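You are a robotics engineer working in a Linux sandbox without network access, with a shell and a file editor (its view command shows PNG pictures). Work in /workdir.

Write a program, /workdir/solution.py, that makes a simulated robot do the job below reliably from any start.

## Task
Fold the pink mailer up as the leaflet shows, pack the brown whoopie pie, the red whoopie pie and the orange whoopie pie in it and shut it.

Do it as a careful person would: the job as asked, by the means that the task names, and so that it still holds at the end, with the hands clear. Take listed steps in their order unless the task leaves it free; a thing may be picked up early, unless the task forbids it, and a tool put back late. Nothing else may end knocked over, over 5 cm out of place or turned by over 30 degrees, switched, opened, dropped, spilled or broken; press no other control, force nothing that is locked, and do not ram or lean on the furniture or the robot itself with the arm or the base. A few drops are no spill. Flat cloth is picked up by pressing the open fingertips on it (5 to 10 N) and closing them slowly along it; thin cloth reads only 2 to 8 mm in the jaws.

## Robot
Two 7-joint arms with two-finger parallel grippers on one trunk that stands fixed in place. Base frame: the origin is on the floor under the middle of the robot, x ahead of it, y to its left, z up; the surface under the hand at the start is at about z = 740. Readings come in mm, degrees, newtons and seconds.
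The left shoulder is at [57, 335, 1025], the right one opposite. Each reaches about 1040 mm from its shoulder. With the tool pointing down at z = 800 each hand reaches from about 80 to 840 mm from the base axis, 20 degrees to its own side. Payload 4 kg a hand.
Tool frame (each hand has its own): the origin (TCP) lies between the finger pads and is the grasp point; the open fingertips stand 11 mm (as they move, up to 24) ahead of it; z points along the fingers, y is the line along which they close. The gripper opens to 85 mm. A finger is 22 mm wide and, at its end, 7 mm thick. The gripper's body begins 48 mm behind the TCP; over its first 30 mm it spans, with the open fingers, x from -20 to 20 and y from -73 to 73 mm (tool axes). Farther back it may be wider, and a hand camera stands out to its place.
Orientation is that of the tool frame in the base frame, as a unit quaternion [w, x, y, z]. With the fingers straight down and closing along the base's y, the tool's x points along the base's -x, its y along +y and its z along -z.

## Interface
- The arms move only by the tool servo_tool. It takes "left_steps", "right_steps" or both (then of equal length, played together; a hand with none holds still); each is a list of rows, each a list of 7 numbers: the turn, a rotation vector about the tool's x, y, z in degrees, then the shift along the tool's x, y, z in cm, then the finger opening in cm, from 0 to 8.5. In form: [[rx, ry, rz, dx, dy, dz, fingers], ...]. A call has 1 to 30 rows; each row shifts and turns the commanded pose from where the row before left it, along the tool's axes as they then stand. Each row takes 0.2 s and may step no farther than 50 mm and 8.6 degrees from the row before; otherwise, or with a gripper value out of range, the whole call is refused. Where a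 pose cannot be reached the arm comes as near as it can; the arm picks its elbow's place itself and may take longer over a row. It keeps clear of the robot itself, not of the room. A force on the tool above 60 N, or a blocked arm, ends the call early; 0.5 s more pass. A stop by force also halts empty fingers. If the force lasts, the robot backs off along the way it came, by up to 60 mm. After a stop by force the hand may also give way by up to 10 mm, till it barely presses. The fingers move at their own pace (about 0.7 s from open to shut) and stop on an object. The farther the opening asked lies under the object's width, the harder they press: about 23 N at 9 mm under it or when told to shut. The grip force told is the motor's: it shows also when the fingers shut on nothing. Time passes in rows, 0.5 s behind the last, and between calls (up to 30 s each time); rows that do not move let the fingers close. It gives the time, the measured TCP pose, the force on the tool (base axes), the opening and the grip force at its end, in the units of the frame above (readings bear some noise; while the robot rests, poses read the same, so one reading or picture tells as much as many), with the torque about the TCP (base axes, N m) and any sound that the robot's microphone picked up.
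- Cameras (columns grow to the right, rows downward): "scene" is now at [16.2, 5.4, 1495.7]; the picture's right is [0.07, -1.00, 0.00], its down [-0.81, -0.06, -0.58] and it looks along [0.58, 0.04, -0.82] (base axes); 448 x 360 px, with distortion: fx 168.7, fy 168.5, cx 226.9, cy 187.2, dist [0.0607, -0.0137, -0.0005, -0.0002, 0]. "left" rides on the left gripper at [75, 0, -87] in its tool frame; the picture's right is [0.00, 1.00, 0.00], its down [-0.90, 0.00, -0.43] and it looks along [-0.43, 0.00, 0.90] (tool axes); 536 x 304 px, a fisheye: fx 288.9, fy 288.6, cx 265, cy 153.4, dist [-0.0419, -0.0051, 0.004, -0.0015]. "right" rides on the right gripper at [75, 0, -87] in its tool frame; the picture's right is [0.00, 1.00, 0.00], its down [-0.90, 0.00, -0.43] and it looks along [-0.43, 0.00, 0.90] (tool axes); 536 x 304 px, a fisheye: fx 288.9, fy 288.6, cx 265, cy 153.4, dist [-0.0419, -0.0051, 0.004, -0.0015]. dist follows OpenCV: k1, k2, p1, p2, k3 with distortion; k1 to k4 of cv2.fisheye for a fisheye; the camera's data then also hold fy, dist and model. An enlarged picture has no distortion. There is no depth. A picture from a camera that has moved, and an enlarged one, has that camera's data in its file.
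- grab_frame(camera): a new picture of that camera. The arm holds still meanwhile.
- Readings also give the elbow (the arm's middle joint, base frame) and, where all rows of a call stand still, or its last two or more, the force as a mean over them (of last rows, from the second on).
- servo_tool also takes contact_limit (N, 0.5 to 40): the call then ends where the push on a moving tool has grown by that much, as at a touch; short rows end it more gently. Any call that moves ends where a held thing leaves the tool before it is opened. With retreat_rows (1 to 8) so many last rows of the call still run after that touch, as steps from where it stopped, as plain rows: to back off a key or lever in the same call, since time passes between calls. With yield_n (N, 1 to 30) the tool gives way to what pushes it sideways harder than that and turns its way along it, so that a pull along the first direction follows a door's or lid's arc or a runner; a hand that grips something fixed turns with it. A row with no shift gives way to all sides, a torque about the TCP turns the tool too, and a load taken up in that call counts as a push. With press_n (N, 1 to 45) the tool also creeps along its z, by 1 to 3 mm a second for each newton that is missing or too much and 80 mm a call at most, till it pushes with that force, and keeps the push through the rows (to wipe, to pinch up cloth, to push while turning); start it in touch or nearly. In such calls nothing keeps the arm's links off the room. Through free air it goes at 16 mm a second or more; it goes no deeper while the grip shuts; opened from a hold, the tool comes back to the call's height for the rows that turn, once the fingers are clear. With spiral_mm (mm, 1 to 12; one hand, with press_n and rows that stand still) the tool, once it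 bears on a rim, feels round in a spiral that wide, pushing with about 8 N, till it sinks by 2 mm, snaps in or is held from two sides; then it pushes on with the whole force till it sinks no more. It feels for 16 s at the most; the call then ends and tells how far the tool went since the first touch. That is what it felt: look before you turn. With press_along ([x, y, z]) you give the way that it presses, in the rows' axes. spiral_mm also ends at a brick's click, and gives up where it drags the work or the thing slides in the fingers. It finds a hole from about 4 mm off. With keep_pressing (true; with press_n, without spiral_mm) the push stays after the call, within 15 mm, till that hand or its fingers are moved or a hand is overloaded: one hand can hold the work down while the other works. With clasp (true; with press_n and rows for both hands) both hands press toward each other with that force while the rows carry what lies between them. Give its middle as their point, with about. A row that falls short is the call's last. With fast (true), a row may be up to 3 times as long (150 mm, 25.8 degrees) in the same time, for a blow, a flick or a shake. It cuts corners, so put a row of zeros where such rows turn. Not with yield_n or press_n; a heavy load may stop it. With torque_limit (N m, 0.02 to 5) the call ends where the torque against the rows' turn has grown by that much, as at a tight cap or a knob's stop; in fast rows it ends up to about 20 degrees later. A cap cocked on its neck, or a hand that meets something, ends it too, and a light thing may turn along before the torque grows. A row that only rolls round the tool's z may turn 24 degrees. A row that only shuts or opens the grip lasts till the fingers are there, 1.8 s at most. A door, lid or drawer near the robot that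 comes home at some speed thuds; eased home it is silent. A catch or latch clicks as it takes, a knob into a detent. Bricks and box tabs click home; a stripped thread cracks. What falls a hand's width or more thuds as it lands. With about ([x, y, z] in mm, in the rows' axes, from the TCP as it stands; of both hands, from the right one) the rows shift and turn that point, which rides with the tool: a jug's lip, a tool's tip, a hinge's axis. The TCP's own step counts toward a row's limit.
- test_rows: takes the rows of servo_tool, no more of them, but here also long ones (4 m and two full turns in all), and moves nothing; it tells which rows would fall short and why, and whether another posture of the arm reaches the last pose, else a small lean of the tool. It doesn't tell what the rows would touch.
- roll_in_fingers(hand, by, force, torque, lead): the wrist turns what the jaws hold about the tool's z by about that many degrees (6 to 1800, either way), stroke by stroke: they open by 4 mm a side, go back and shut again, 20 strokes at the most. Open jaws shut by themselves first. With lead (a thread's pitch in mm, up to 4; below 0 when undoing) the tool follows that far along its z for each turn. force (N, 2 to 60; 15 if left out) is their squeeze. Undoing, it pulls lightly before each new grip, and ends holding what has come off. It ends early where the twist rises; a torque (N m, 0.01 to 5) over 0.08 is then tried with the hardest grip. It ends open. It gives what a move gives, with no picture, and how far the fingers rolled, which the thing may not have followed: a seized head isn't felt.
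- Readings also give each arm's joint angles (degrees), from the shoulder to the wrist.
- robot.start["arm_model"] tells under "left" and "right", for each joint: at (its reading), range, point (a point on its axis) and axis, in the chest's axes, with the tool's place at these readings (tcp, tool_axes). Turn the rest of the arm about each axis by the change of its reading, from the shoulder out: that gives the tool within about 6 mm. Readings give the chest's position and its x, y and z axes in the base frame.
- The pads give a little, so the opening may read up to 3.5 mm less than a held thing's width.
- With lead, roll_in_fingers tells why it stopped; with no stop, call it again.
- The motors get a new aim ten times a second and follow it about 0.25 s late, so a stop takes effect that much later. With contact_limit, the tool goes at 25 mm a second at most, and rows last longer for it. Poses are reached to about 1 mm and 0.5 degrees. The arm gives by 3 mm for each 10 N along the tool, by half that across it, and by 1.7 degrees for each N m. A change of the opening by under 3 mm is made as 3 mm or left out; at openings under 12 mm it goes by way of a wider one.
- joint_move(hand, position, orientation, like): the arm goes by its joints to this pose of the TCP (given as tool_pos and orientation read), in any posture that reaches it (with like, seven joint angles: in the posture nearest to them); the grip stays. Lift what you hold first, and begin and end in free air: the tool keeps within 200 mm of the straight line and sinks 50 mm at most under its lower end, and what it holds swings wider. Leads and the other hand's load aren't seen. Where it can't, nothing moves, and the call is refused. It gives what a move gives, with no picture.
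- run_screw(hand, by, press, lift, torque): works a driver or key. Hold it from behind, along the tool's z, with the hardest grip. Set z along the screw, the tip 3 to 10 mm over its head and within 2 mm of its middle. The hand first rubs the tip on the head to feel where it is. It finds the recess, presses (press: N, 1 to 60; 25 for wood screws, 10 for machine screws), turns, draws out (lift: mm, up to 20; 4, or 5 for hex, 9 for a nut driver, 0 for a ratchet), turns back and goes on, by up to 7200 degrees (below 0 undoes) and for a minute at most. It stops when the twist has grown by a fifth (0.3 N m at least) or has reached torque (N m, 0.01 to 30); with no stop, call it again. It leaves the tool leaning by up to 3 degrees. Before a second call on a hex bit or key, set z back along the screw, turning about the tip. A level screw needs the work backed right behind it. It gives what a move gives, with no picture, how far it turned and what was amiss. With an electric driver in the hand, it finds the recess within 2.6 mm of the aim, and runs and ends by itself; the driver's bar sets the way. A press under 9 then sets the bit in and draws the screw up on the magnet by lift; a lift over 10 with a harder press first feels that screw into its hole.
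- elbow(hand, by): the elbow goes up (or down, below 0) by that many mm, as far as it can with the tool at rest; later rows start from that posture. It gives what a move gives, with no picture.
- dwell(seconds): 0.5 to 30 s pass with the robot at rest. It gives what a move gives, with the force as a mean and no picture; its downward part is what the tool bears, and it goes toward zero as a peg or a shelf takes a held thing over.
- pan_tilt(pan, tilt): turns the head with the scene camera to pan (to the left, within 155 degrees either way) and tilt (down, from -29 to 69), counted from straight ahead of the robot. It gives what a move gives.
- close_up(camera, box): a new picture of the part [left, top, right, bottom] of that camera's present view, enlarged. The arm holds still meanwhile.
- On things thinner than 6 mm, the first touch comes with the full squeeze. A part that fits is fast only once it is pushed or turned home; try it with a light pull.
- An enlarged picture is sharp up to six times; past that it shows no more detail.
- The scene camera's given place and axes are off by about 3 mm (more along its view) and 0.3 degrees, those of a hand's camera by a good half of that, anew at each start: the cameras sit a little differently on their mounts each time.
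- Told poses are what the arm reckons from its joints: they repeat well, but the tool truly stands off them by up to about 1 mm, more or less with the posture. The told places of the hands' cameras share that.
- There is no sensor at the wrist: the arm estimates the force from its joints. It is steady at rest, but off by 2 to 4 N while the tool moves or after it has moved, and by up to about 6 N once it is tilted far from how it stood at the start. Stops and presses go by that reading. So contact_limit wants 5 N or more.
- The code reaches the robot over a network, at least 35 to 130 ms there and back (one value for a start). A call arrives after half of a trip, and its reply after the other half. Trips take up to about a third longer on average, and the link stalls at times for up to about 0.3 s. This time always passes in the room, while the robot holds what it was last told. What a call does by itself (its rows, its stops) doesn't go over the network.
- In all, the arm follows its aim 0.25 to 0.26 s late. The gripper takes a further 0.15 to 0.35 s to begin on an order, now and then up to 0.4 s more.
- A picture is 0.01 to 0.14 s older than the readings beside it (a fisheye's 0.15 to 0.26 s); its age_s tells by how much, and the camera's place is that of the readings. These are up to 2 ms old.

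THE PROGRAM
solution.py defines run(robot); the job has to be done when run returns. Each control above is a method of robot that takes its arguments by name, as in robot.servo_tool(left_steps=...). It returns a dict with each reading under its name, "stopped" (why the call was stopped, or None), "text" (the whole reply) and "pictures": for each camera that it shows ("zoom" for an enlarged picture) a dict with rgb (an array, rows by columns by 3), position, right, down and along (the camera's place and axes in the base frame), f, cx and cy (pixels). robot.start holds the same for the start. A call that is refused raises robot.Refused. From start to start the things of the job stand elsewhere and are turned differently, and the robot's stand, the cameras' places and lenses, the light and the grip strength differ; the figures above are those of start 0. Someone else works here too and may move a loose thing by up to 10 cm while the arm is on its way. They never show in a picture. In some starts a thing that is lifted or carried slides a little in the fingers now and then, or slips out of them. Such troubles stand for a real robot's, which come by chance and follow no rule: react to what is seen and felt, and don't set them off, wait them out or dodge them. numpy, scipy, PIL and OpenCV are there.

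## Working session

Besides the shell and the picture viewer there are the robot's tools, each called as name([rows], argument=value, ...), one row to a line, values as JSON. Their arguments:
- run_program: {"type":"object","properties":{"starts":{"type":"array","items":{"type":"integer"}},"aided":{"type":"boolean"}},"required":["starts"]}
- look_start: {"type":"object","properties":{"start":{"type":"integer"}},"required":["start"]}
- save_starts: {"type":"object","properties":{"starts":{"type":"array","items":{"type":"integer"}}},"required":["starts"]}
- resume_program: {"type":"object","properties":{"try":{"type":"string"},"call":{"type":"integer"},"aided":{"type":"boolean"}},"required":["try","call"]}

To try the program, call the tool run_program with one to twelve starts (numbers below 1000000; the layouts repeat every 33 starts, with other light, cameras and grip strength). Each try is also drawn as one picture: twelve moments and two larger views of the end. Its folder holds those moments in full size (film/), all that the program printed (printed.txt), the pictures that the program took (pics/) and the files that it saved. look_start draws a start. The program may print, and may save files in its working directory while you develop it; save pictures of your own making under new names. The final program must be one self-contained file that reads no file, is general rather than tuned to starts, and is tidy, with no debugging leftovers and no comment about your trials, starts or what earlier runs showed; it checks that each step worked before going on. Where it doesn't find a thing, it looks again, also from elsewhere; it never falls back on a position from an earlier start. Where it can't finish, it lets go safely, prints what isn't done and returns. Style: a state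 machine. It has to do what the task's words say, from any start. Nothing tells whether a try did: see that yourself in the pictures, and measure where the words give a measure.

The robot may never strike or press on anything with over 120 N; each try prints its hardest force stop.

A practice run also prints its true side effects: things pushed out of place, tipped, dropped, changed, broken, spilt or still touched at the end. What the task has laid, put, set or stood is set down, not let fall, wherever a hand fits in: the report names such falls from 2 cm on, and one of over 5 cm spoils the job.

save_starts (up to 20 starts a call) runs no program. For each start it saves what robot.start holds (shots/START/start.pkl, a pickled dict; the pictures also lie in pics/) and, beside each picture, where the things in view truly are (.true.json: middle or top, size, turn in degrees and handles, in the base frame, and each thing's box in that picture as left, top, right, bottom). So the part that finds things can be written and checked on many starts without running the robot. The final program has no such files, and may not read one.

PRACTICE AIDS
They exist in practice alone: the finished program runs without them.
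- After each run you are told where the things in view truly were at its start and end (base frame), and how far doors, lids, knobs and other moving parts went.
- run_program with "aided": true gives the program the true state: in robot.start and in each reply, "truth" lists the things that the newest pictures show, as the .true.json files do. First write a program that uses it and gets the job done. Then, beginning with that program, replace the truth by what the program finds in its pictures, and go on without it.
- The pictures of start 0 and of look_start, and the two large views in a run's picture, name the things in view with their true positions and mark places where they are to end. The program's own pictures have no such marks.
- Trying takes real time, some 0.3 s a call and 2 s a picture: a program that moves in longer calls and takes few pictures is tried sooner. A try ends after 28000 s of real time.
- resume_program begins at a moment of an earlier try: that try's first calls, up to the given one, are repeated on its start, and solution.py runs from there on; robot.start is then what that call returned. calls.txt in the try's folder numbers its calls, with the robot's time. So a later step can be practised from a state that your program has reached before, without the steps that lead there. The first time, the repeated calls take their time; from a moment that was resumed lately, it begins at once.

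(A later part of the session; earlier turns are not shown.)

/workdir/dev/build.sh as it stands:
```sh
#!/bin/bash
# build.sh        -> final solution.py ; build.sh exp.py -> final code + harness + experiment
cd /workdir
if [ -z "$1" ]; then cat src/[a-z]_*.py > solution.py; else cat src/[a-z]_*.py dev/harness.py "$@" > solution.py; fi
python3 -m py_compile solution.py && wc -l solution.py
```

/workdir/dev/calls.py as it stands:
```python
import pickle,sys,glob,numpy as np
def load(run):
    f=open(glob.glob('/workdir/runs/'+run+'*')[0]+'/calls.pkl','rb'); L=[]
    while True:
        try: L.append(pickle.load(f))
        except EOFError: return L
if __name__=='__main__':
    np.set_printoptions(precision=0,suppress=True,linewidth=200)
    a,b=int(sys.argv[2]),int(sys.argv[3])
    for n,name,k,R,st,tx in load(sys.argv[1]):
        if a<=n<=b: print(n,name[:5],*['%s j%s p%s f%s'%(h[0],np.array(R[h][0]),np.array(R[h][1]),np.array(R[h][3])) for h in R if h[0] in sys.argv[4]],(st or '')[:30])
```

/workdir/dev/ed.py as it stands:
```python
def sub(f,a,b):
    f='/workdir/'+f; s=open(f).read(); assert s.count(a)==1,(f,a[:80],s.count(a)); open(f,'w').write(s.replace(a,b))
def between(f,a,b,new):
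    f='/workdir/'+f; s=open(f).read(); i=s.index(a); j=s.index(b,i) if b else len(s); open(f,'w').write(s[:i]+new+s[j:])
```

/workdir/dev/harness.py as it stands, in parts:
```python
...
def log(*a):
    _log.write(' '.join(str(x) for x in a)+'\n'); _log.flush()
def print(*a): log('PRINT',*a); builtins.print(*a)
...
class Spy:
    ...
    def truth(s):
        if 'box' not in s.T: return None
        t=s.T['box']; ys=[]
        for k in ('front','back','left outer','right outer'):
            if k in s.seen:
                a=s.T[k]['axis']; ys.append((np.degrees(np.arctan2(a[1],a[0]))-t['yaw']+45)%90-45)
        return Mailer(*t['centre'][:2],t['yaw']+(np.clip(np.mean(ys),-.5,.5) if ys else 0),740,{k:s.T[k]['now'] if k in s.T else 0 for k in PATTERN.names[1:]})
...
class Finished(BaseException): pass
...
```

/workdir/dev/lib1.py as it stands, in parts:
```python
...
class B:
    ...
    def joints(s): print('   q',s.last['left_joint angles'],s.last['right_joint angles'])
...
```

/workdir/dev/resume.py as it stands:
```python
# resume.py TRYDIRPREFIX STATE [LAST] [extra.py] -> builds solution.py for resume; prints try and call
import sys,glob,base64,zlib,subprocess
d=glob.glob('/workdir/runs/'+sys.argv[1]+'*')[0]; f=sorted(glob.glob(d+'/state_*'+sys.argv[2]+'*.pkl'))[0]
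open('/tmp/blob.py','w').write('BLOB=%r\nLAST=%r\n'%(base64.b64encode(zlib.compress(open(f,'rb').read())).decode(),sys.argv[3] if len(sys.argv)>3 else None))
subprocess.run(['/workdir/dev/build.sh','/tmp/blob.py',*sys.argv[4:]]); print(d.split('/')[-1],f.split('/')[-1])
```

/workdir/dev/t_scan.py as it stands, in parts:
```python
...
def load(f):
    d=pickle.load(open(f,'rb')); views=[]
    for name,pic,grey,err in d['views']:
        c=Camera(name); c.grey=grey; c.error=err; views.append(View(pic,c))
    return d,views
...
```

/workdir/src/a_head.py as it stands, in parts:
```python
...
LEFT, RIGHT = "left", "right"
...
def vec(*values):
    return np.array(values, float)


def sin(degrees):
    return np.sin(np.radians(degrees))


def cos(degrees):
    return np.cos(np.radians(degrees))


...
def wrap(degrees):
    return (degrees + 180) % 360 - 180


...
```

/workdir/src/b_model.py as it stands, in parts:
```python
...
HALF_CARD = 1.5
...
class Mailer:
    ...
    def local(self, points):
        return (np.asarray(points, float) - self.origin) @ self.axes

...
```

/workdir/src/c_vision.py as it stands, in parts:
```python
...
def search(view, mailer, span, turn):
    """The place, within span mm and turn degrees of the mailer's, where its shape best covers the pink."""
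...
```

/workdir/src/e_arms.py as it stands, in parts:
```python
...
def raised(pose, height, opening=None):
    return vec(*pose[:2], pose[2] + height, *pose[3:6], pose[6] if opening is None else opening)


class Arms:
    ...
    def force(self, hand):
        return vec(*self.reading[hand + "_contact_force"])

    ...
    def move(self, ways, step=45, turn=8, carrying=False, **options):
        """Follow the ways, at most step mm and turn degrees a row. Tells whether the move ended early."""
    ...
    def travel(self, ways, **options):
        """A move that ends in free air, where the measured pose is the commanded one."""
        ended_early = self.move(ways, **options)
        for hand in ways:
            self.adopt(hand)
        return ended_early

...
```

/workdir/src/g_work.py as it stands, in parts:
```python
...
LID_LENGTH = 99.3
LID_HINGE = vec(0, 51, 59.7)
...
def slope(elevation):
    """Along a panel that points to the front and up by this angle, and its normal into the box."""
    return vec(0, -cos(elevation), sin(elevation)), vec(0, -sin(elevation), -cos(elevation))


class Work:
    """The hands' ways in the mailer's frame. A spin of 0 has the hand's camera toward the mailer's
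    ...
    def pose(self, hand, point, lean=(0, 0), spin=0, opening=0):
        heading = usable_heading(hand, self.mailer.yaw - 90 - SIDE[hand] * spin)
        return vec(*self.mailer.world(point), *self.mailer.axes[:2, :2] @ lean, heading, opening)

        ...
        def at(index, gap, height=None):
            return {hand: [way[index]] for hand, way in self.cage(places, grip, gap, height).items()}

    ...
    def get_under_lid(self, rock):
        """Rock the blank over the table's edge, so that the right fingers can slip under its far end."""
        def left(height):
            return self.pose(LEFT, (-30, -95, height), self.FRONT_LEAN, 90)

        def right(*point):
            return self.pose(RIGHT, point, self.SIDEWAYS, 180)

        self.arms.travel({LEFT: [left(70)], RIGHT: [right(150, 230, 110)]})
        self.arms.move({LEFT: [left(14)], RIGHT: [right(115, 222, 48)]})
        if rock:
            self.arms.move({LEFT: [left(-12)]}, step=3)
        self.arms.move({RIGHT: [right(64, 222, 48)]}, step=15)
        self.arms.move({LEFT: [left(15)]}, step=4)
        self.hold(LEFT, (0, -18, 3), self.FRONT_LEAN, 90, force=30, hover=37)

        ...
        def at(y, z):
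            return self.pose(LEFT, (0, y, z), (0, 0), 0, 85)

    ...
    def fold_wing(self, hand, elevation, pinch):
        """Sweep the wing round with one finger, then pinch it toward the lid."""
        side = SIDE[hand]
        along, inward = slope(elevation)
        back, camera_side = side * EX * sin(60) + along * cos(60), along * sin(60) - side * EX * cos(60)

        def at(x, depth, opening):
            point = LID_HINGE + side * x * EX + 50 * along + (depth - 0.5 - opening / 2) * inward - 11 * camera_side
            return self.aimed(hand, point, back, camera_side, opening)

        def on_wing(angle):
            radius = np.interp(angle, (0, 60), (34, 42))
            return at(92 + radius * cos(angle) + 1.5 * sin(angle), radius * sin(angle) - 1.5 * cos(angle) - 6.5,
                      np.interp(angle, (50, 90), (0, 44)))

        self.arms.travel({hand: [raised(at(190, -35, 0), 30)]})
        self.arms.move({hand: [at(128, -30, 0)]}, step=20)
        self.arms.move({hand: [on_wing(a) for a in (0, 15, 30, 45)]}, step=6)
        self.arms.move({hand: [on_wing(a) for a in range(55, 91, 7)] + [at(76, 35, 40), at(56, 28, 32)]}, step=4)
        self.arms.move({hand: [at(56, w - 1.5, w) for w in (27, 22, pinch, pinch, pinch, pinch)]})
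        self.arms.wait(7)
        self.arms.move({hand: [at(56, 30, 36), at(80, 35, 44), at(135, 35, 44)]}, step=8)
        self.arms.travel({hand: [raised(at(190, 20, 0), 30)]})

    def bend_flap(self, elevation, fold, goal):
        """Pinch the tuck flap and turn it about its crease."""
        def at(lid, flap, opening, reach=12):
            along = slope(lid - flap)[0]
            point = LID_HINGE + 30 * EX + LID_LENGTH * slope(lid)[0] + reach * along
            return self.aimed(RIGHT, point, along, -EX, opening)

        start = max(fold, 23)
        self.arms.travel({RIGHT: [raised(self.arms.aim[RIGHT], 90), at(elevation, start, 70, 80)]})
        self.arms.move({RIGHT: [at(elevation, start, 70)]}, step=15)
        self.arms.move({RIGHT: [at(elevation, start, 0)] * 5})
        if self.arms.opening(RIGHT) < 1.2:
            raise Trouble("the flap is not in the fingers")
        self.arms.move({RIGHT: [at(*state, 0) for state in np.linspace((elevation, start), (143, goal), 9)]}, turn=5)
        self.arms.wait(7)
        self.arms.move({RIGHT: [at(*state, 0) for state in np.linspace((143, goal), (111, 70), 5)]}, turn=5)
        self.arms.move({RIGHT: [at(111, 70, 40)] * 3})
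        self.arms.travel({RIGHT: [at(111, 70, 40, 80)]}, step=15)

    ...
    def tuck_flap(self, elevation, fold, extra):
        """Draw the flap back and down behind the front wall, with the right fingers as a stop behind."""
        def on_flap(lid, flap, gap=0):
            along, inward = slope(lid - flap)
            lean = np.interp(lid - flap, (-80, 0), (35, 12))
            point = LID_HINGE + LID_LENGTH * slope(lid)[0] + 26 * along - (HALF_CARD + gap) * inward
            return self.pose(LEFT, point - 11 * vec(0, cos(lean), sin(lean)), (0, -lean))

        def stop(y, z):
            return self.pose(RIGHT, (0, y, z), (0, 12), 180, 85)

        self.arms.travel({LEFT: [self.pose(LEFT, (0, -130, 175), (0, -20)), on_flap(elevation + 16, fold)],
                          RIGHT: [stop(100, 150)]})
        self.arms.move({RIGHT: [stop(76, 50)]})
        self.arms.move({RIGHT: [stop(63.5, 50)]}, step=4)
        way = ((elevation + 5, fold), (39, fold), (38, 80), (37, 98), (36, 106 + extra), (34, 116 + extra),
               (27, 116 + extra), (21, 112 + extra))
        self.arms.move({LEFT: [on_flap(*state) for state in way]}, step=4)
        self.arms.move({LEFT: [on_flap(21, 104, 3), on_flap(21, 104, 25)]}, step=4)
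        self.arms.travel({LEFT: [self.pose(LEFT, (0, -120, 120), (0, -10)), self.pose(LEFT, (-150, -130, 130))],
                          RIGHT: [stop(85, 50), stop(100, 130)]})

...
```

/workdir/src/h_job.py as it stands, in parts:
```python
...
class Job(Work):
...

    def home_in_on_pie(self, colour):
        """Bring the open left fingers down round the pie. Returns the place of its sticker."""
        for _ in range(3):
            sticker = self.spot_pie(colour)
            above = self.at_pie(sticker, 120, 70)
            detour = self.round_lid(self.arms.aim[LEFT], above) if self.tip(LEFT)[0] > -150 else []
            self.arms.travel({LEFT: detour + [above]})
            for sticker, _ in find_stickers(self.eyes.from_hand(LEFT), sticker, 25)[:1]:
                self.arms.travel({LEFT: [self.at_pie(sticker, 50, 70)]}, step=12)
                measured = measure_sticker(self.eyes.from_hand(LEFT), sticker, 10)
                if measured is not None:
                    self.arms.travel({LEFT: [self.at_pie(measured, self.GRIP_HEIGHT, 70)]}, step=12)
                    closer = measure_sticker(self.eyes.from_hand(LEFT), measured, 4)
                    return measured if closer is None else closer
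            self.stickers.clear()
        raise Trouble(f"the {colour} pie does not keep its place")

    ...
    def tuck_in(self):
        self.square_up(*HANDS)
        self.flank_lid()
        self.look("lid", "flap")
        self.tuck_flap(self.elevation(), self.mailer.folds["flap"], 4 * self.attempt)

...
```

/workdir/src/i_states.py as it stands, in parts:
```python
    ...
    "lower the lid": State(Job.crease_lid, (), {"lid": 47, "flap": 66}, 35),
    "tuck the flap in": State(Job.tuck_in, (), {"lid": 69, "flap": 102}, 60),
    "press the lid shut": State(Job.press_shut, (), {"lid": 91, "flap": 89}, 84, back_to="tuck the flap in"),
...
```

View /workdir/view/a.png

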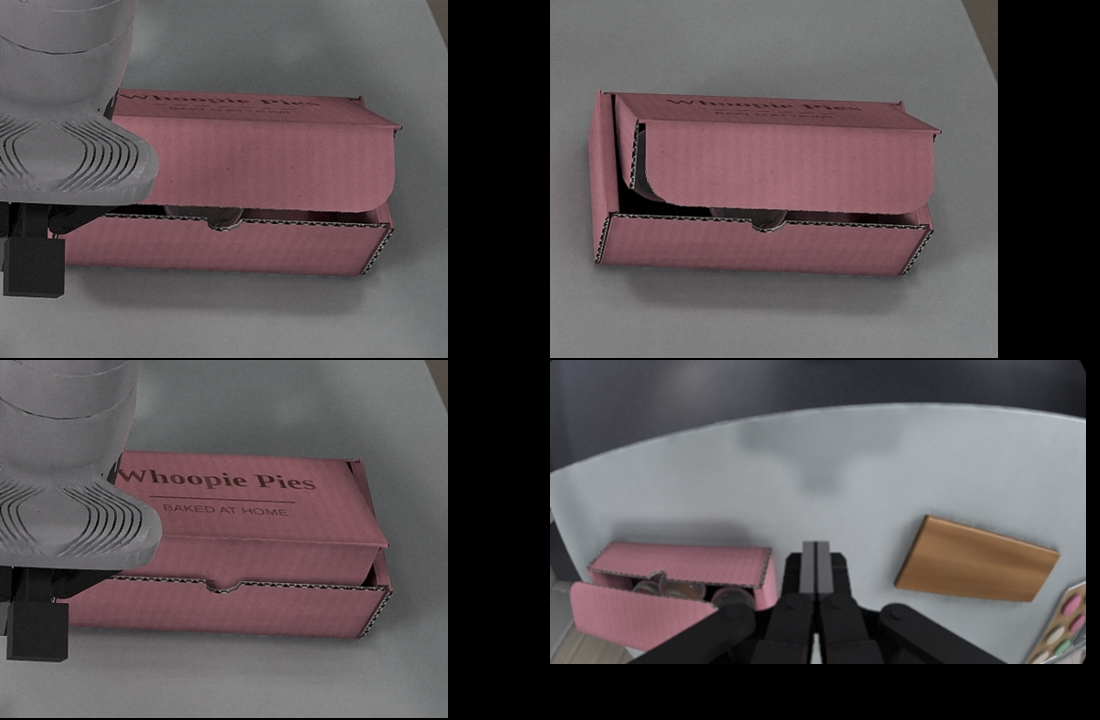

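```bash
cd /workdir && cat > dev/x6.py <<'E'
REACH=26; EXTRA=0
def tuck_flap(self, elevation, fold, extra):
    r=self.arms.robot
    def on_flap(lid, flap, gap=0):
        along, inward = slope(lid - flap)
        lean = np.interp(lid - flap, (-80, 0), (35, 12))
        point = LID_HINGE + LID_LENGTH * slope(lid)[0] + REACH * along - (HALF_CARD + gap) * inward
        return self.pose(LEFT, point - 11 * vec(0, cos(lean), sin(lean)), (0, -lean))
    def stop(y, z):
        return self.pose(RIGHT, (0, y, z), (0, 12), 180, 85)
    def tell(tag):
        r.grab_frame(camera='left'); t=r.truth(); e=180-t.folds['back']-t.folds['lid']; f=t.folds['flap']
        tip=LID_HINGE+LID_LENGTH*slope(e)[0]+51.7*slope(e-f)[0]
        fin=t.local(self.arms.tip(LEFT)); s=(fin-LID_HINGE-LID_LENGTH*slope(e)[0])@slope(e-f)[0]
        log(tag,'e %.1f f %.1f'%(e,f),'tip',tip[1:],'finger',fin,'s %.1f'%s,'F',self.arms.force(LEFT),'box',self.mailer.local(t.origin)[:2],'%.1f'%wrap(t.yaw-self.mailer.yaw),'B %.1f F %.1f'%(t.folds['back'],t.folds['front']))
    self.arms.travel({LEFT: [self.pose(LEFT, (0, -130, 175), (0, -20)), on_flap(elevation + 16, fold)], RIGHT: [stop(100, 150)]})
    self.arms.move({RIGHT: [stop(76, 50)]})
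    self.arms.move({RIGHT: [stop(63.5, 50)]}, step=4)
    extra+=EXTRA
    way = ((elevation + 5, fold), (39, fold), (38, 80), (37, 98), (36, 106 + extra), (34, 116 + extra), (27, 116 + extra), (21, 112 + extra))
    log('elev',elevation,fold)
    for state in way:
        self.arms.move({LEFT: [on_flap(*state)]}, step=4); tell(np.round(state))
    self.arms.move({LEFT: [on_flap(21, 104, 3)]}, step=4); tell('rel')
    self.arms.move({LEFT: [on_flap(21, 104, 25)]}, step=4); tell('off')
    raise Finished()
Work.tuck_flap=tuck_flap
E
python3 dev/resume.py 080_start101 tuck_the "tuck" dev/x6.py
```

```text
1978 solution.py
080_start101 state_436_tuck_the_flap_in.pkl
```

resume_program(try="080_start101", call=436, aided=true)

```text
start 101: the program ran to its end; ended at 812 s after 31 calls; force stops 0; side effects: none; picture: runs/081_start101/film.png
truly, at the start (base frame, mm): pink mailer middle [618.0, -220.0, 742.0], turned -162.0 degrees; brown whoopie pie middle [562.0, 164.0, 766.0], turned -124.0 degrees; pink mailer inside top [619.0, -224.0, 743.0], turned -162.0 degrees; red whoopie pie middle [533.0, 85.0, 766.0], turned -110.0 degrees; orange whoopie pie middle [505.0, 6.0, 766.0], turned -96.0 degrees; serving board middle [533.0, 85.0, 745.0], turned -110.0 degrees; pink mailer right outer wall middle [491.0, -260.0, 742.0], turned to 0.0 degrees (shut 90.0, open 0.0); pink mailer right front ear middle [477.0, -182.0, 742.0], turned to -0.0 degrees (shut 90.0, open 0.0); pink mailer right wall top middle [461.0, -270.0, 742.0], turned to -0.0 degrees (shut 90.0, open 0.0); pink mailer right inner wall middle [431.0, -280.0, 742.0], turned to -0.0 degrees (shut 90.0, open 0.0); pink mailer right back ear middle [525.0, -333.0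, 742.0], turned to -0.0 degrees (shut 90.0, open 0.0); pink mailer front wall middle [593.0, -144.0, 742.0], turned to -0.0 degrees (shut 90.0, open 0.0); pink mailer back wall middle [642.0, -297.0, 742.0], turned to -0.0 degrees (shut 90.0, open 0.0); berry cream round middle [670.0, 328.0, 750.0], turned 90.0 degrees; pink mailer right lid wing middle [558.0, -407.0, 742.0], turned to -0.0 degrees (shut 90.0, open 0.0); pink mailer lid middle [666.0, -372.0, 742.0], turned to -0.0 degrees (shut 90.0, open 0.0)
truly, at the end (base frame, mm): pink mailer middle [512.0, -279.0, 741.0], turned -95.0 degrees; orange whoopie pie middle [507.0, -279.0, 759.0], turned -102.0 degrees; pink mailer back wall middle [563.0, -283.0, 771.0], turned to 90.7 degrees (shut 90.0, open 0.0); pink mailer tuck flap middle [467.0, -275.0, 809.0], turned to 103.7 degrees (shut 90.0, open 0.0); pink mailer lid middle [516.0, -279.0, 817.0], turned to 69.0 degrees (shut 90.0, open 0.0); pink mailer front wall middle [461.0, -275.0, 770.0], turned to 89.9 degrees (shut 90.0, open 0.0); pink mailer right lid wing middle [501.0, -369.0, 797.0], turned to 92.4 degrees (shut 90.0, open 0.0); pink mailer left lid wing middle [516.0, -188.0, 797.0], turned to 92.5 degrees (shut 90.0, open 0.0); pink mailer right wall top middle [504.0, -379.0, 800.0], turned to 89.4 degrees (shut 90.0, open 0.0); pink mailer right inner wall middle [504.0, -375.0, 771.0], turned to 89.9 degrees (shut 90.0, open 0.0); pink mailer left wall top middle [520.0, -179.0, 800.0], turned to 81.4 degrees (shut 90.0, open 0.0); pink mailer left inner wall middle [520.0, -183.0, 772.0], turned to 97.8 degrees (shut 90.0, open 0.0); pink mailer right outer wall middle [504.0, -382.0, 771.0], turned to 89.5 degrees (shut 90.0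, open 0.0); pink mailer left outer wall middle [520.0, -176.0, 771.0], turned to 89.6 degrees (shut 90.0, open 0.0); serving board middle [534.0, 85.0, 745.0], turned -110.0 degrees; leaflet middle [976.0, -229.0, 873.0], turned -79.0 degrees
truly, parts that move: pink mailer right outer wall turns from 90 (shut) to 0 (open) degrees: 0 at the start, 0 to 90.4 on the way, 89.5 at the end; pink mailer right front ear turns from 90 (shut) to 0 (open) degrees: -0 at the start, -64 to 147.6 on the way, 89.4 at the end; pink mailer right wall top turns from 90 (shut) to 0 (open) degrees: -0 at the start, -0 to 99.4 on the way, 89.4 at the end; pink mailer right inner wall turns from 90 (shut) to 0 (open) degrees: -0 at the start, -0 to 108.7 on the way, 89.9 at the end; pink mailer right back ear turns from 90 (shut) to 0 (open) degrees: -0 at the start, -71.8 to 146.6 on the way, 89.4 at the end; pink mailer front wall turns from 90 (shut) to 0 (open) degrees: -0 at the start, -2.6 to 156.5 on the way, 89.9 at the end; pink mailer back wall turns from 90 (shut) to 0 (open) degrees: -0 at the start, -0.5 to 159 on the way, 90.7 at the end; pink mailer right lid wing turns from 90 (shut) to 0 (open) degrees: -0 at the start, -0 to 155.6 on the way, 92.4 at the end
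```

```bash
cd /workdir && cat runs/081*/log.txt | cut -c1-200
```

```text
436 t783 == tuck the flap in
   444 t793 look 512 -279 -94.9 mv 3 err 0.9 -0.3 -0.3 lid 47/48 flap 71/68 Lt 87/81 Li 90/98 Rt 85/89
elev 40.26961181017945 71.14162775123789
[45. 71.] e 40.7 f 68.3 tip [-70.1 100.5] finger [  0.9 -52.6 116.9] s 28.5 F [-2.1  2.6 -2.1] box [-0.3 -0.9] 0.3 B 91.3 F 90.0
[39. 71.] e 38.1 f 68.3 tip [-71.8  95. ] finger [  0.4 -58.9 105.9] s 35.0 F [-1.3  2.2 -0.4] box [-0.3 -0.9] 0.3 B 91.2 F 90.0
[38 80] e 36.2 f 73.0 tip [-70.5  87.4] finger [  0.9 -59.  100.6] s 34.6 F [-2.4  3.  -0.9] box [-0.4  1.1] 0.3 B 91.0 F 90.0
[37 98] e 34.7 f 91.0 tip [-59.3  73.2] finger [  0.8 -54.2  91.6] s 33.6 F [-3.9  3.5  0.4] box [-0.4  1.1] 0.3 B 90.8 F 90.0
[ 36 106] e 34.4 f 97.7 tip [-54.2  69.6] finger [  0.6 -51.6  89.5] s 32.8 F [-4.6  4.4  1.2] box [-0.4  1.1] 0.3 B 90.8 F 90.0
[ 34 116] e 32.6 f 106.7 tip [-46.8  63.5] finger [  1.3 -48.7  84.2] s 32.3 F [-4.5  5.5  0.6] box [-0.4  1.1] 0.3 B 90.6 F 90.0
[ 27 116] e 26.1 f 106.5 tip [-46.8  52.4] finger [  1.5 -51.7  73.8] s 31.4 F [-4.   4.2  2. ] box [-0.4  1.1] 0.3 B 90.6 F 90.0
[ 21 112] e 20.2 f 103.7 tip [-48.   42.6] finger [  1.3 -54.6  64.2] s 31.0 F [-3.7  3.   2.1] box [-0.4  1.1] 0.3 B 90.7 F 90.0
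rel e 20.3 f 103.7 tip [-48.1  42.8] finger [  0.8 -58.2  63.9] s 31.9 F [-0.7  3.8 -0.8] box [-0.3  0.1] 0.3 B 90.7 F 90.0
off e 20.3 f 103.7 tip [-48.1  42.8] finger [  0.3 -80.8  66.1] s 32.3 F [1.6 4.2 0.3] box [-0.3  0.1] 0.3 B 90.7 F 89.9
```

```bash
cd /workdir && python3 - <<'E'
import sys; sys.path.insert(0,'dev')
from ed import *
sub('src/g_work.py','''(36, 106 + extra), (34, 116 + extra),
               (27, 116 + extra), (21, 112 + extra))''','''(36, 112 + extra), (34, 122 + extra),
               (27, 122 + extra), (21, 115 + extra))''')
sub('dev/x6.py','(36, 106 + extra), (34, 116 + extra), (27, 116 + extra), (21, 112 + extra)','(36, 112 + extra), (34, 122 + extra), (27, 122 + extra), (21, 115 + extra)')
sub('src/h_job.py','self.mailer.folds["flap"], 4 * self.attempt)','self.mailer.folds["flap"], 3 * self.attempt)')
E
python3 dev/resume.py 080_start101 tuck_the "tuck" dev/x6.py; python3 dev/calls.py 080_start105 425 445 r; python3 dev/calls.py 080_start105 452 465 r
```

```text
1978 solution.py
080_start101 state_436_tuck_the_flap_in.pkl
427 servo r j[-41.  88. -66.  21.  13. 113.  89.] p[ 619. -463.  865.] f[ 2. -2. -2.] 
428 servo r j[-39.  90. -65.  28.  12. 108.  87.] p[ 617. -403.  837.] f[ 4. -1. -4.] 
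429 servo r j[-49.  85. -68.  49.  12.  98.  84.] p[ 571. -398.  856.] f[ 4. -3. -4.] 
430 servo r j[-47.  84. -68.  58.  11.  88.  80.] p[ 577. -331.  853.] f[ 3. -4. -1.] 
431 servo r j[-46.  85. -67.  56.  11.  89.  81.] p[ 582. -332.  851.] f[ 2. -2. -3.] 
432 dwell r j[-46.  85. -67.  56.  11.  89.  81.] p[ 582. -332.  851.] f[ 2. -2. -3.] 
433 servo r j[-47.  86. -67.  44.  12. 101.  84.] p[ 578. -408.  852.] f[ 4. -1. -3.] 
434 servo r j[-47.  85. -67.  33.  12. 112.  86.] p[ 572. -465.  887.] f[ 3.  0. -3.] 
441 servo r j[-46.  78. -65.  30.   5. 118.  82.] p[ 573. -465.  972.] f[ 4. -2. -2.] 
442 servo r j[-46.  78. -65.  30.   5. 118.  82.] p[ 573. -468.  974.] f[ 3. -1. -3.] 
443 servo r j[-46.  78. -65.  30.   5. 118.  82.] p[ 573. -468.  973.] f[ 2. -0. -2.] 
444 servo r j[-46.  78. -65.  30.   5. 118.  82.] p[ 573. -468.  973.] f[ 2. -0. -3.] 
445 servo r j[-46.  78. -65.  30.   5. 118.  82.] p[ 573. -468.  973.] f[ 3. -2. -3.] 
453 servo r j[-88.  24. -93. 108.  25.  75.  77.] p[ 350. -420. 1023.] f[ 1. -2.  0.] 
454 servo r j[-66.  73. -72.  71.  23.  83.  98.] p[ 519. -477.  883.] f[ 3. -2. -1.] 
455 servo r j[-66.  73. -72.  71.  23.  83.  98.] p[ 519. -477.  883.] f[ 4. -2. -2.] 
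456 servo r j[-66.  73. -72.  71.  23.  83.  98.] p[ 519. -477.  883.] f[ 4. -2. -2.] 
457 servo r j[-66.  73. -72.  71.  23.  83.  98.] p[ 519. -477.  883.] f[ 4. -2. -2.] stopped in row 5 (left hand): 
458 servo r j[-66.  73. -72.  71.  23.  83.  98.] p[ 518. -477.  883.] f[ 4. -2. -2.] 
462 servo r j[-20.  47. -58.  66.  38.  86.  61.] p[ 607. -281.  986.] f[-1. -1. -1.] 
463 servo r j[-21.  50. -55.  74.  40.  77.  58.] p[ 607. -278.  920.] f[ 0. -3.  0.] 
464 servo r j[-21.  50. -55.  73.  40.  78.  58.] p[ 605. -278.  927.] f[-1. -0. -1.] 
465 servo r j[-24.  58. -47. 138. 161.  79. -52.] p[ 614. -279.  878.] f[ 2. -4.  5.] 
```

resume_program(try="080_start101", call=436, aided=true)

```text
start 101: the program ran to its end; ended at 810 s after 31 calls; force stops 0; side effects: none; picture: runs/082_start101/film.png
truly, at the start (base frame, mm): pink mailer middle [618.0, -220.0, 742.0], turned -162.0 degrees; brown whoopie pie middle [562.0, 164.0, 766.0], turned -124.0 degrees; pink mailer inside top [619.0, -224.0, 743.0], turned -162.0 degrees; red whoopie pie middle [533.0, 85.0, 766.0], turned -110.0 degrees; orange whoopie pie middle [505.0, 6.0, 766.0], turned -96.0 degrees; serving board middle [533.0, 85.0, 745.0], turned -110.0 degrees; pink mailer right outer wall middle [491.0, -260.0, 742.0], turned to 0.0 degrees (shut 90.0, open 0.0); pink mailer right front ear middle [477.0, -182.0, 742.0], turned to -0.0 degrees (shut 90.0, open 0.0); pink mailer right wall top middle [461.0, -270.0, 742.0], turned to -0.0 degrees (shut 90.0, open 0.0); pink mailer right inner wall middle [431.0, -280.0, 742.0], turned to -0.0 degrees (shut 90.0, open 0.0); pink mailer right back ear middle [525.0, -333.0, 742.0], turned to -0.0 degrees (shut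 90.0, open 0.0); pink mailer front wall middle [593.0, -144.0, 742.0], turned to -0.0 degrees (shut 90.0, open 0.0); pink mailer back wall middle [642.0, -297.0, 742.0], turned to -0.0 degrees (shut 90.0, open 0.0); berry cream round middle [670.0, 328.0, 750.0], turned 90.0 degrees; pink mailer right lid wing middle [558.0, -407.0, 742.0], turned to -0.0 degrees (shut 90.0, open 0.0); pink mailer lid middle [666.0, -372.0, 742.0], turned to -0.0 degrees (shut 90.0, open 0.0)
truly, at the end (base frame, mm): pink mailer middle [510.0, -279.0, 741.0], turned -95.0 degrees; orange whoopie pie middle [505.0, -279.0, 759.0], turned -102.0 degrees; pink mailer back wall middle [561.0, -283.0, 771.0], turned to 90.7 degrees (shut 90.0, open 0.0); pink mailer tuck flap middle [465.0, -275.0, 811.0], turned to 104.2 degrees (shut 90.0, open 0.0); pink mailer lid middle [514.0, -279.0, 818.0], turned to 67.3 degrees (shut 90.0, open 0.0); pink mailer front wall middle [459.0, -274.0, 770.0], turned to 89.9 degrees (shut 90.0, open 0.0); pink mailer right lid wing middle [499.0, -369.0, 799.0], turned to 92.4 degrees (shut 90.0, open 0.0); pink mailer right wall top middle [502.0, -379.0, 800.0], turned to 89.4 degrees (shut 90.0, open 0.0); pink mailer right inner wall middle [502.0, -375.0, 771.0], turned to 89.9 degrees (shut 90.0, open 0.0); pink mailer left wall top middle [518.0, -179.0, 800.0], turned to 81.4 degrees (shut 90.0, open 0.0); pink mailer left inner wall middle [518.0, -183.0, 772.0], turned to 97.8 degrees (shut 90.0, open 0.0); pink mailer right outer wall middle [501.0, -382.0, 771.0], turned to 89.5 degrees (shut 90.0, open 0.0); pink mailer left outer wall middle [519.0, -175.0, 771.0], turned to 89.6 degrees (shut 90.0, open 0.0); serving board middle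 [534.0, 85.0, 745.0], turned -110.0 degrees; leaflet middle [976.0, -229.0, 873.0], turned -79.0 degrees
truly, parts that move: pink mailer right outer wall turns from 90 (shut) to 0 (open) degrees: 0 at the start, 0 to 89.5 on the way, 89.5 at the end; pink mailer right front ear turns from 90 (shut) to 0 (open) degrees: -0 at the start, -0 to -0 on the way, -0 at the end; pink mailer right wall top turns from 90 (shut) to 0 (open) degrees: -0 at the start, -0 to 89.4 on the way, 89.4 at the end; pink mailer right inner wall turns from 90 (shut) to 0 (open) degrees: -0 at the start, -0 to 89.9 on the way, 89.9 at the end; pink mailer right back ear turns from 90 (shut) to 0 (open) degrees: -0 at the start, -0 to -0 on the way, -0 at the end; pink mailer front wall turns from 90 (shut) to 0 (open) degrees: -0 at the start, -0 to 90 on the way, 89.9 at the end; pink mailer back wall turns from 90 (shut) to 0 (open) degrees: -0 at the start, -0 to 91.3 on the way, 90.7 at the end; pink mailer right lid wing turns from 90 (shut) to 0 (open) degrees: -0 at the start, -0 to 92.4 on the way, 92.4 at the end
```

```bash
cd /workdir && cat runs/082*/log.txt | cut -c1-200
```

```text
436 t783 == tuck the flap in
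   444 t792 look 510 -279 -94.8 mv 5 err -0.8 -0.2 -0.3 lid 49/48 flap 69/68 Lt 87/81 Rt 85/89
elev 39.850058692596974 68.87009882614696
[45. 69.] e 40.9 f 68.3 tip [-70.  100.9] finger [  0.2 -55.  116.6] s 31.2 F [-1.3  3.8  0.2] box [-0.2  0.8] 0.3 B 91.2 F 90.0
[39. 69.] e 39.6 f 68.3 tip [-70.9  98.2] finger [  0.8 -61.4 106.8] s 39.2 F [-1.3  2.6  0.6] box [-0.2  0.8] 0.3 B 91.2 F 90.0
[38 80] e 38.1 f 77.4 tip [-67.2  88.2] finger [  1.5 -59.5  99.8] s 38.4 F [-3.7  1.9  1.5] box [-0.2  0.8] 0.3 B 91.0 F 90.0
[37 98] e 36.6 f 92.6 tip [-57.6  76. ] finger [  0.9 -54.3  91.5] s 37.0 F [-4.7  4.  -0.1] box [-0.2  0.8] 0.3 B 90.8 F 90.0
[ 36 112] e 36.3 f 105.0 tip [-47.8  70.3] finger [  1.  -48.8  87.5] s 36.1 F [-5.9  5.   1.1] box [-0.2  0.8] 0.3 B 90.7 F 90.0
[ 34 122] e 34.8 f 112.7 tip [-41.4  65.8] finger [  1.2 -45.8  84. ] s 34.9 F [-6.5  6.3  1.9] box [-0.2  0.8] 0.3 B 90.6 F 90.0
[ 27 122] e 28.5 f 113.1 tip [-41.1  55.6] finger [  1.6 -48.3  73.8] s 34.3 F [-5.9  4.7  0.4] box [-0.2  0.8] 0.3 B 90.6 F 90.0
[ 21 115] e 22.2 f 106.8 tip [-45.8  45.7] finger [  1.5 -53.   64. ] s 34.2 F [-4.   4.5  2.5] box [-0.2  0.8] 0.3 B 90.6 F 90.0
rel e 22.0 f 104.2 tip [-48.1  45.7] finger [  0.4 -58.3  63.6] s 35.3 F [-1.   3.2 -0.1] box [-0.1 -0.2] 0.3 B 90.7 F 89.9
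off e 22.0 f 104.2 tip [-48.1  45.7] finger [  0.4 -80.5  66.1] s 35.9 F [-0.5  3.5 -1. ] box [-0.1 -0.2] 0.3 B 90.7 F 89.9
```

```bash
cd /workdir && python3 - <<'E'
import sys; sys.path.insert(0,'dev')
from ed import *
sub('src/g_work.py','slope(lid)[0] + 26 * along','slope(lid)[0] + 22 * along')
sub('src/g_work.py','(27, 122 + extra), (21, 115 + extra))','(26, 122 + extra), (18.5, 113 + extra))')
sub('src/g_work.py','[on_flap(21, 104, 3), on_flap(21, 104, 25)]','[on_flap(18.5, 102, 3), on_flap(18.5, 102, 25)]')
sub('src/g_work.py','[raised(self.arms.aim[RIGHT], 90), at(elevation, start, 70, 80)]','[self.pose(RIGHT, (190, 50, 220), (30, 10), 90), at(elevation, start, 70, 80)]')
sub('src/i_states.py','{"lid": 69, "flap": 102}, 60','{"lid": 71, "flap": 102}, 60')
E
cat > dev/t_joint.py <<'E'
import sys,glob,re,pickle,collections
import numpy as np
am=pickle.load(open(sorted(glob.glob('shots/*/start.pkl'))[0],'rb'))['arm_model']
R={h:np.array(am[h]['range'],float) for h in am}; print(R['left'].tolist())
W=collections.defaultdict(list)
for d in sorted(sum([glob.glob('runs/%s*'%p) for p in sys.argv[1:]],[])):
    st=[(int(l.split()[0]),l.split('== ')[1].strip()) for l in open(d+'/log.txt') if ' == ' in l]
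    for l in open(d+'/joints.txt'):
        w=l.split(); n=int(w[0]); j=np.array(w[2:],float).reshape(2,7)
        name=[s for k,s in st if k<n][-1]
        for h,q in zip(('left','right'),j):
            m=np.minimum(q-R[h][:,0],R[h][:,1]-q)
            for k in range(7):
                if m[k]<12: W[name,h,k+1].append((m[k],d[5:].replace('_start','/'),n,q[k]))
for key,v in sorted(W.items(),key=lambda kv:min(kv[1])):
    best={}
    for m,d,n,q in sorted(v): best.setdefault(d,(m,n,q))
    print(key,len(best),' '.join('%s@%d:%.0f'%(d,n,q) for d,(m,n,q) in list(best.items())[:5]))
E
python3 dev/t_joint.py 068 069 073 074 080
```

```text
[[-175.0, 175.0], [-126.0, 126.0], [-175.0, 175.0], [2.0, 145.0], [-175.0, 175.0], [-117.0, 117.0], [-175.0, 175.0]]
('turn the right front ear in', 'left', 7) 37 068/39@143:-176 080/101@129:-176 080/104@144:-176 080/105@159:-176 080/109@142:-176
('bring the box near the pies', 'left', 7) 34 080/104@295:-176 080/105@311:-176 080/101@280:-175 080/109@294:-175 068/39@294:-174
('crease the flap', 'right', 6) 1 080/105@441:118
('raise the right side', 'left', 7) 35 080/109@243:-176 068/39@244:-175 080/101@230:-175 080/104@245:-175 080/105@260:-175
('turn the left front ear in', 'left', 7) 35 080/104@168:-175 080/105@183:-175 080/109@166:-175 068/39@167:-174 080/101@153:-174
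('turn the right wing in', 'right', 6) 6 080/101@392:116 080/105@427:113 068/39@405:112 080/109@406:109 073/85@367:108
('roll the right side in', 'left', 7) 12 080/104@282:-173 080/101@266:-172 080/105@292:-172 068/39@276:-171 080/109@275:-171
('lock the right side', 'left', 7) 11 080/104@291:-173 080/105@307:-172 068/39@290:-171 080/101@276:-171 080/109@290:-171
('turn the right back ear in', 'left', 7) 10 080/104@161:-172 080/105@176:-172 080/109@159:-172 068/39@160:-171 080/101@146:-171
("lay the blank at the table's edge", 'right', 4) 4 074/98@37:141 073/82@41:134 080/106@43:134 080/109@35:134
('raise the back wall', 'right', 6) 8 080/109@83:113 080/101@70:112 080/104@107:112 080/105@100:110 068/39@84:108
('crease the flap', 'right', 4) 34 080/101@413:139 080/105@465:138 080/109@423:138 068/39@422:137 073/85@384:137
('lower the lid', 'right', 4) 33 080/101@417:139 080/105@473:138 080/109@431:138 068/39@430:137 073/85@392:137
('bring the box near the pies', 'right', 7) 1 068/54@262:-164
('roll the right side in', 'right', 7) 1 068/61@263:-164
```

```bash
cd /workdir && grep -h "out of reach, appr" runs/*/log.txt | sed 's/^ *call [0-9]* //' | cut -c1-260 | sort | uniq | awk 'NR%3==1' | head -20; python3 dev/calls.py 080_start101 388 401 r; python3 dev/calls.py 080_start104 139 148 l;  python3 dev/calls.py 080_start109 78 88 r
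```

```text
   TEXT ["left hand out of reach, approached as far as the arm can: row 4 (row 4: the arm would meet the robot's body; short by 24.0 mm and 0.0 degrees)"]
   TEXT ['left hand out of reach, approached as far as the arm can: row 2 (row 2: joint 7 at its end (1 is at the shoulder); short by 34.0 mm and 0.0 degrees)']
   TEXT ['right hand out of reach, approached as far as the arm can: row 1 (row 1: joint 4 at its end (1 is at the shoulder); short by 12.0 mm and 2.0 degrees)']
   TEXT ['right hand out of reach, approached as far as the arm can: row 1 (row 1: joint 4 at its end (1 is at the shoulder); short by 14.0 mm and 3.0 degrees)']
   TEXT ['right hand out of reach, approached as far as the arm can: row 1 (row 1: joint 4 at its end (1 is at the shoulder); short by 15.0 mm and 4.0 degrees)']
   TEXT ['right hand out of reach, approached as far as the arm can: row 1 (row 1: joint 4 at its end (1 is at the shoulder); short by 16.0 mm and 4.0 degrees)']
   TEXT ['right hand out of reach, approached as far as the arm can: row 1 (row 1: joint 4 at its end (1 is at the shoulder); short by 32.0 mm and 4.0 degrees)']
   TEXT ['right hand out of reach, approached as far as the arm can: row 1 (row 1: joint 4, 6 at its end (1 is at the shoulder); short by 10.0 mm and 1.0 degrees)']
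   TEXT ['right hand out of reach, approached as far as the arm can: row 1 (row 1: joint 4, 6 at its end (1 is at the shoulder); short by 14.0 mm and 1.0 degrees)']
   TEXT ['right hand out of reach, approached as far as the arm can: row 1 (row 1: joint 4, 6 at its end (1 is at the shoulder); short by 7.0 mm and 1.0 degrees)']
   TEXT ['right hand out of reach, approached as far as the arm can: row 12 (row 12: joint 4 at its end (1 is at the shoulder); short by 22.0 mm and 8.0 degrees)']
   TEXT ['right hand out of reach, approached as far as the arm can: row 4 (row 4: joint 4 at its end (1 is at the shoulder); short by 10.0 mm and 8.0 degrees)']
servo_tool ["left hand out of reach, approached as far as the arm can: row 3 (row 3: the arm would meet the robot's body; short by 12.0 mm and 2.0 degrees)"]
servo_tool ["left hand out of reach, approached as far as the arm can: row 6 (row 6: the arm would meet the robot's body; short by 5.0 mm and 6.0 degrees)"]
servo_tool ['left hand out of reach, approached as far as the arm can: row 1 (row 1: joint 7 at its end (1 is at the shoulder); short by 18.0 mm and 0.0 degrees)']
servo_tool ['left hand out of reach, approached as far as the arm can: row 26 (row 26: joint 1, 7 at its end (1 is at the shoulder); short by 3.0 mm and 3.0 degrees)']
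servo_tool ['right hand out of reach, approached as far as the arm can: row 12 (row 12: joint 6, 7 at its end (1 is at the shoulder); short by 2.0 mm and 3.0 degrees)']
388 servo r j[-72.  72. -72.  74.  22.  81.  98.] p[ 499. -507.  883.] f[1. 2. 2.] 
392 servo r j[-45.  89. -66.  18.  12. 116.  87.] p[ 602. -505.  863.] f[3. 3. 2.] 
393 servo r j[-45.  89. -65.  32.  11. 105.  85.] p[ 604. -444.  835.] f[2. 2. 3.] 
394 servo r j[-54.  85. -67.  52.  11.  96.  82.] p[ 558. -434.  856.] f[5. 0. 1.] 
395 servo r j[-52.  84. -67.  59.  10.  87.  79.] p[ 571. -368.  852.] f[2. 1. 3.] 
396 servo r j[-51.  84. -67.  58.  10.  87.  79.] p[ 576. -370.  851.] f[2. 2. 3.] 
397 dwell r j[-51.  84. -67.  58.  10.  87.  79.] p[ 576. -370.  851.] f[3. 2. 2.] 
398 servo r j[-53.  86. -67.  47.  12.  99.  83.] p[ 565. -446.  852.] f[3. 2. 2.] 
399 servo r j[-53.  85. -66.  36.  11. 111.  85.] p[ 554. -501.  886.] f[3. 3. 2.] 
140 servo l j[ 28.  57. -57.  65.  46.  80. 101.] p[ 431. -132.  894.] f[-2. -2.  1.] 
141 servo l j[-10.  55. -60.  94.  25.  31.  59.] p[510. -50. 885.] f[-2. -0.  3.] 
142 servo l j[-17.  61. -63.  96.  19.  27.  56.] p[526. -35. 882.] f[-3.  1.  1.] 
143 servo l j[  58.   52.   25.   61.  -28.   54. -145.] p[ 529. -207.  877.] f[ 0. -1.  2.] 
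144 servo l j[  63.   58.   33.   52.  -31.   62. -176.] p[ 529. -230.  875.] f[-2. -0. -0.] 
145 servo l j[  62.   64.   31.   57.  -34.   51. -173.] p[ 530. -228.  780.] f[-2.  0. -0.] 
146 servo l j[  62.   64.   30.   57.  -34.   50. -173.] p[ 530. -229.  769.] f[-3.  0.  1.] stopped in row 6 (left hand): 
147 servo l j[  62.   65.   30.   57.  -34.   49. -172.] p[ 531. -231.  768.] f[-8.  8. 25.] 
78 servo r j[-28.  20. -16. 105.   7.  56. -88.] p[ 445. -434.  933.] f[-1. -1.  0.] 
79 servo r j[-69.   4. -55. 108.   4.  69. 103.] p[ 350. -420. 1024.] f[-0. -1.  0.] 
83 servo r j[-42.  92. -36.  20. -29. 113.  26.] p[ 630. -459.  854.] f[-3. -4. -1.] 
84 servo r j[-43.  93. -35.  32. -28. 104.  34.] p[ 621. -424.  794.] f[-1. -2. -0.] 
85 servo r j[-43.  93. -35.  32. -27. 104.  34.] p[ 620. -424.  793.] f[-0. -2.  0.] 
86 servo r j[-43.  90. -35.  44. -28.  94.  36.] p[ 621. -373.  794.] f[-2. -2. -2.] 
87 servo r j[-43.  90. -35.  44. -28.  94.  36.] p[ 621. -373.  794.] f[-2. -3. -2.] 
88 servo r j[-43.  89. -35.  45. -28.  94.  36.] p[ 621. -373.  794.] f[-2. -3. -1.] 
```

```bash
cd /workdir && python3 - <<'E'
import sys; sys.path.insert(0,'dev')
from ed import *
sub('src/g_work.py','RIGHT: [right(150, 230, 110)]','RIGHT: [right(120, 226, 100)]')
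sub('src/g_work.py','[raised(at(190, -35, 0), 30)]','[raised(at(168, -35, 0), 30)]')
sub('src/g_work.py','[raised(at(190, 20, 0), 30)]','[raised(at(168, 20, 0), 30)]')
import glob,re,collections
cnt=collections.Counter()
for d in sorted(sum([glob.glob('runs/%s*'%p) for p in '068 069 073 074 080'.split()],[])):
    L=open(d+'/log.txt').read().split('\n'); st=None; big=[]
    for l in L:
        if ' == ' in l: st=l.split('== ')[1]; n0=int(l.split()[0]); first=True
        if 'home_in_on_pie' in l: cnt[st.split()[2],int(l.split()[0])-n0]+=1
        m=re.search(r' look .* mv (\d+)',l)
        if m and int(m[1])>13: big.append('%s:%s'%(st,m[1]))
    if big: print(d[5:],big)
print(sorted(cnt.items()))
E
```

```text
069_start66 ["lay the blank at the table's edge:14"]
069_start69 ["lay the blank at the table's edge:37"]
069_start77 ['pull the blank free:32']
073_start73 ["lay the blank at the table's edge:14"]
073_start88 ['lower the lid:14']
073_start89 ["lay the blank at the table's edge:28"]
080_start100 ["lay the blank at the table's edge:27"]
080_start101 ["lay the blank at the table's edge:52"]
080_start104 ["lay the blank at the table's edge:137"]
080_start105 ["lay the blank at the table's edge:58"]
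[(('brown', 6), 2), (('brown', 10), 41), (('brown', 14), 2), (('brown', 15), 1), (('orange', 6), 33), (('orange', 7), 5), (('orange', 14), 4), (('red', 6), 33), (('red', 7), 5), (('red', 14), 4)]
```

```bash
cd /workdir && for r in 080_start100 080_start101 080_start104 080_start105 069_start69 073_start89; do echo "-- $r"; sed -n '/find the mailer/,/measure the blank/p' runs/$r/log.txt | grep -v "==" | cut -c1-110; done; grep -h -B1 -A1 "home_in" runs/080_start10[0-3]/log.txt | grep -v lift | cut -c1-100 | head -30
```

```text
-- 080_start100
   12 t26 calibrate 479 -78 -102.9 mv 0  
   18 t31 look 479 -79 -102.9 mv 0  
   25 t44 slide_blank [0]  
   28 t44 look 438 -146 -91.7 mv 27  
   33 t46 look 438 -146 -91.7 mv 0  
   40 t56 slide_blank [0]  
   43 t56 look 398 -169 -89.9 mv 2  
-- 080_start101
   12 t26 calibrate 617 -221 -162.4 mv 0  
   18 t32 look 617 -221 -162.4 mv 1  
   27 t55 slide_blank [0]  
   31 t55 look 444 -291 -95.8 mv 52  
   36 t60 look 444 -292 -95.7 mv 1  
   43 t71 slide_blank [0]  
   46 t71 look 396 -330 -90.1 mv 0  
-- 080_start104
   12 t27 calibrate 631 -125 175.3 mv 0  
   18 t33 look 632 -125 175.2 mv 0  
   27 t59 slide_blank [0]  
   31 t59 look 510 -189 233.8 mv 137  
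   36 t65 look 509 -189 233.8 mv 0  
   43 t80 slide_blank [0]  
   46 t80 look 529 -261 269.7 mv 4  
   51 t84 look 529 -261 269.7 mv 0  
   58 t94 slide_blank [0]  
   61 t94 look 497 -262 -89.9 mv 2  
-- 080_start105
   12 t27 calibrate 510 -261 113.3 mv 0  
   18 t34 look 510 -261 113.3 mv 0  
   26 t53 slide_blank [0]  
   29 t53 look 524 -220 183.9 mv 5  
   34 t58 look 524 -219 183.9 mv 1  
   42 t78 slide_blank [0]  
   46 t78 look 438 -250 252.6 mv 58  
   51 t82 look 438 -250 252.6 mv 0  
   58 t93 slide_blank [0]  
   61 t93 look 436 -270 269.6 mv 3  
   66 t97 look 436 -270 269.7 mv 0  
   73 t108 slide_blank [0]  
   76 t108 look 402 -270 -90.2 mv 3  
-- 069_start69
   12 t27 calibrate 462 -63 -93.4 mv 0 err -0.4 -1.4 0.0 
   18 t31 look 462 -63 -93.4 mv 0 err -0.4 -1.3 0.0 
   25 t44 slide_blank [0]  
   29 t44 look 437 -135 -90.7 mv 37 err 0.2 -0.8 -0.1 
   34 t47 look 437 -135 -90.8 mv 0 err 0.2 -0.5 -0.2 
   41 t57 slide_blank [0]  
   44 t57 look 396 -170 -90.1 mv 0 err 0.3 -1.2 -0.1 
-- 073_start89
   12 t25 calibrate 491 -157 -114.2 mv 0 err 0.2 -0.2 0.0 
   18 t30 look 491 -157 -114.2 mv 0 err 0.1 -0.1 0.1 
   25 t45 slide_blank [0]  
   28 t45 look 450 -183 -93.3 mv 28 err -0.2 -0.4 0.1 
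   33 t48 look 450 -183 -93.3 mv 0 err -0.3 -0.4 0.2 
   40 t59 slide_blank [0]  
   43 t59 look 397 -175 -90.2 mv 1 err 0.5 0.6 -0.2 
291 t518 == pack the brown pie
   301 t526 home_in_on_pie ['brown'] [675.1 276.5 784.9] 
--
316 t547 == pack the red pie
   322 t555 home_in_on_pie ['red'] [683.2 193.  784.4] 
--
337 t575 == pack the orange pie
   343 t582 home_in_on_pie ['orange'] [691.1 109.3 785.7] 
--
298 t562 == pack the brown pie
   308 t573 home_in_on_pie ['brown'] [560.1 164.2 784.1] 
--
323 t594 == pack the red pie
   329 t601 home_in_on_pie ['red'] [532.2  85.5 784.5] 
--
344 t621 == pack the orange pie
   350 t628 home_in_on_pie ['orange'] [504.    5.7 784.1] 
--
292 t527 == pack the brown pie
   302 t537 home_in_on_pie ['brown'] [709.9 136.1 784.9] 
--
317 t558 == pack the red pie
   323 t565 home_in_on_pie ['red'] [702.9 219.2 784.9] 
--
338 t587 == pack the orange pie
   344 t594 home_in_on_pie ['orange'] [695.8 303.2 785. ] 
--
295 t522 == pack the brown pie
   305 t532 home_in_on_pie ['brown'] [493.  224.5 784.7] 
--
```

```bash
cd /workdir; awk 'length>120{print FILENAME": "FNR}' src/*.py; dev/build.sh dev/none.py
```

```text
1950 solution.py
```

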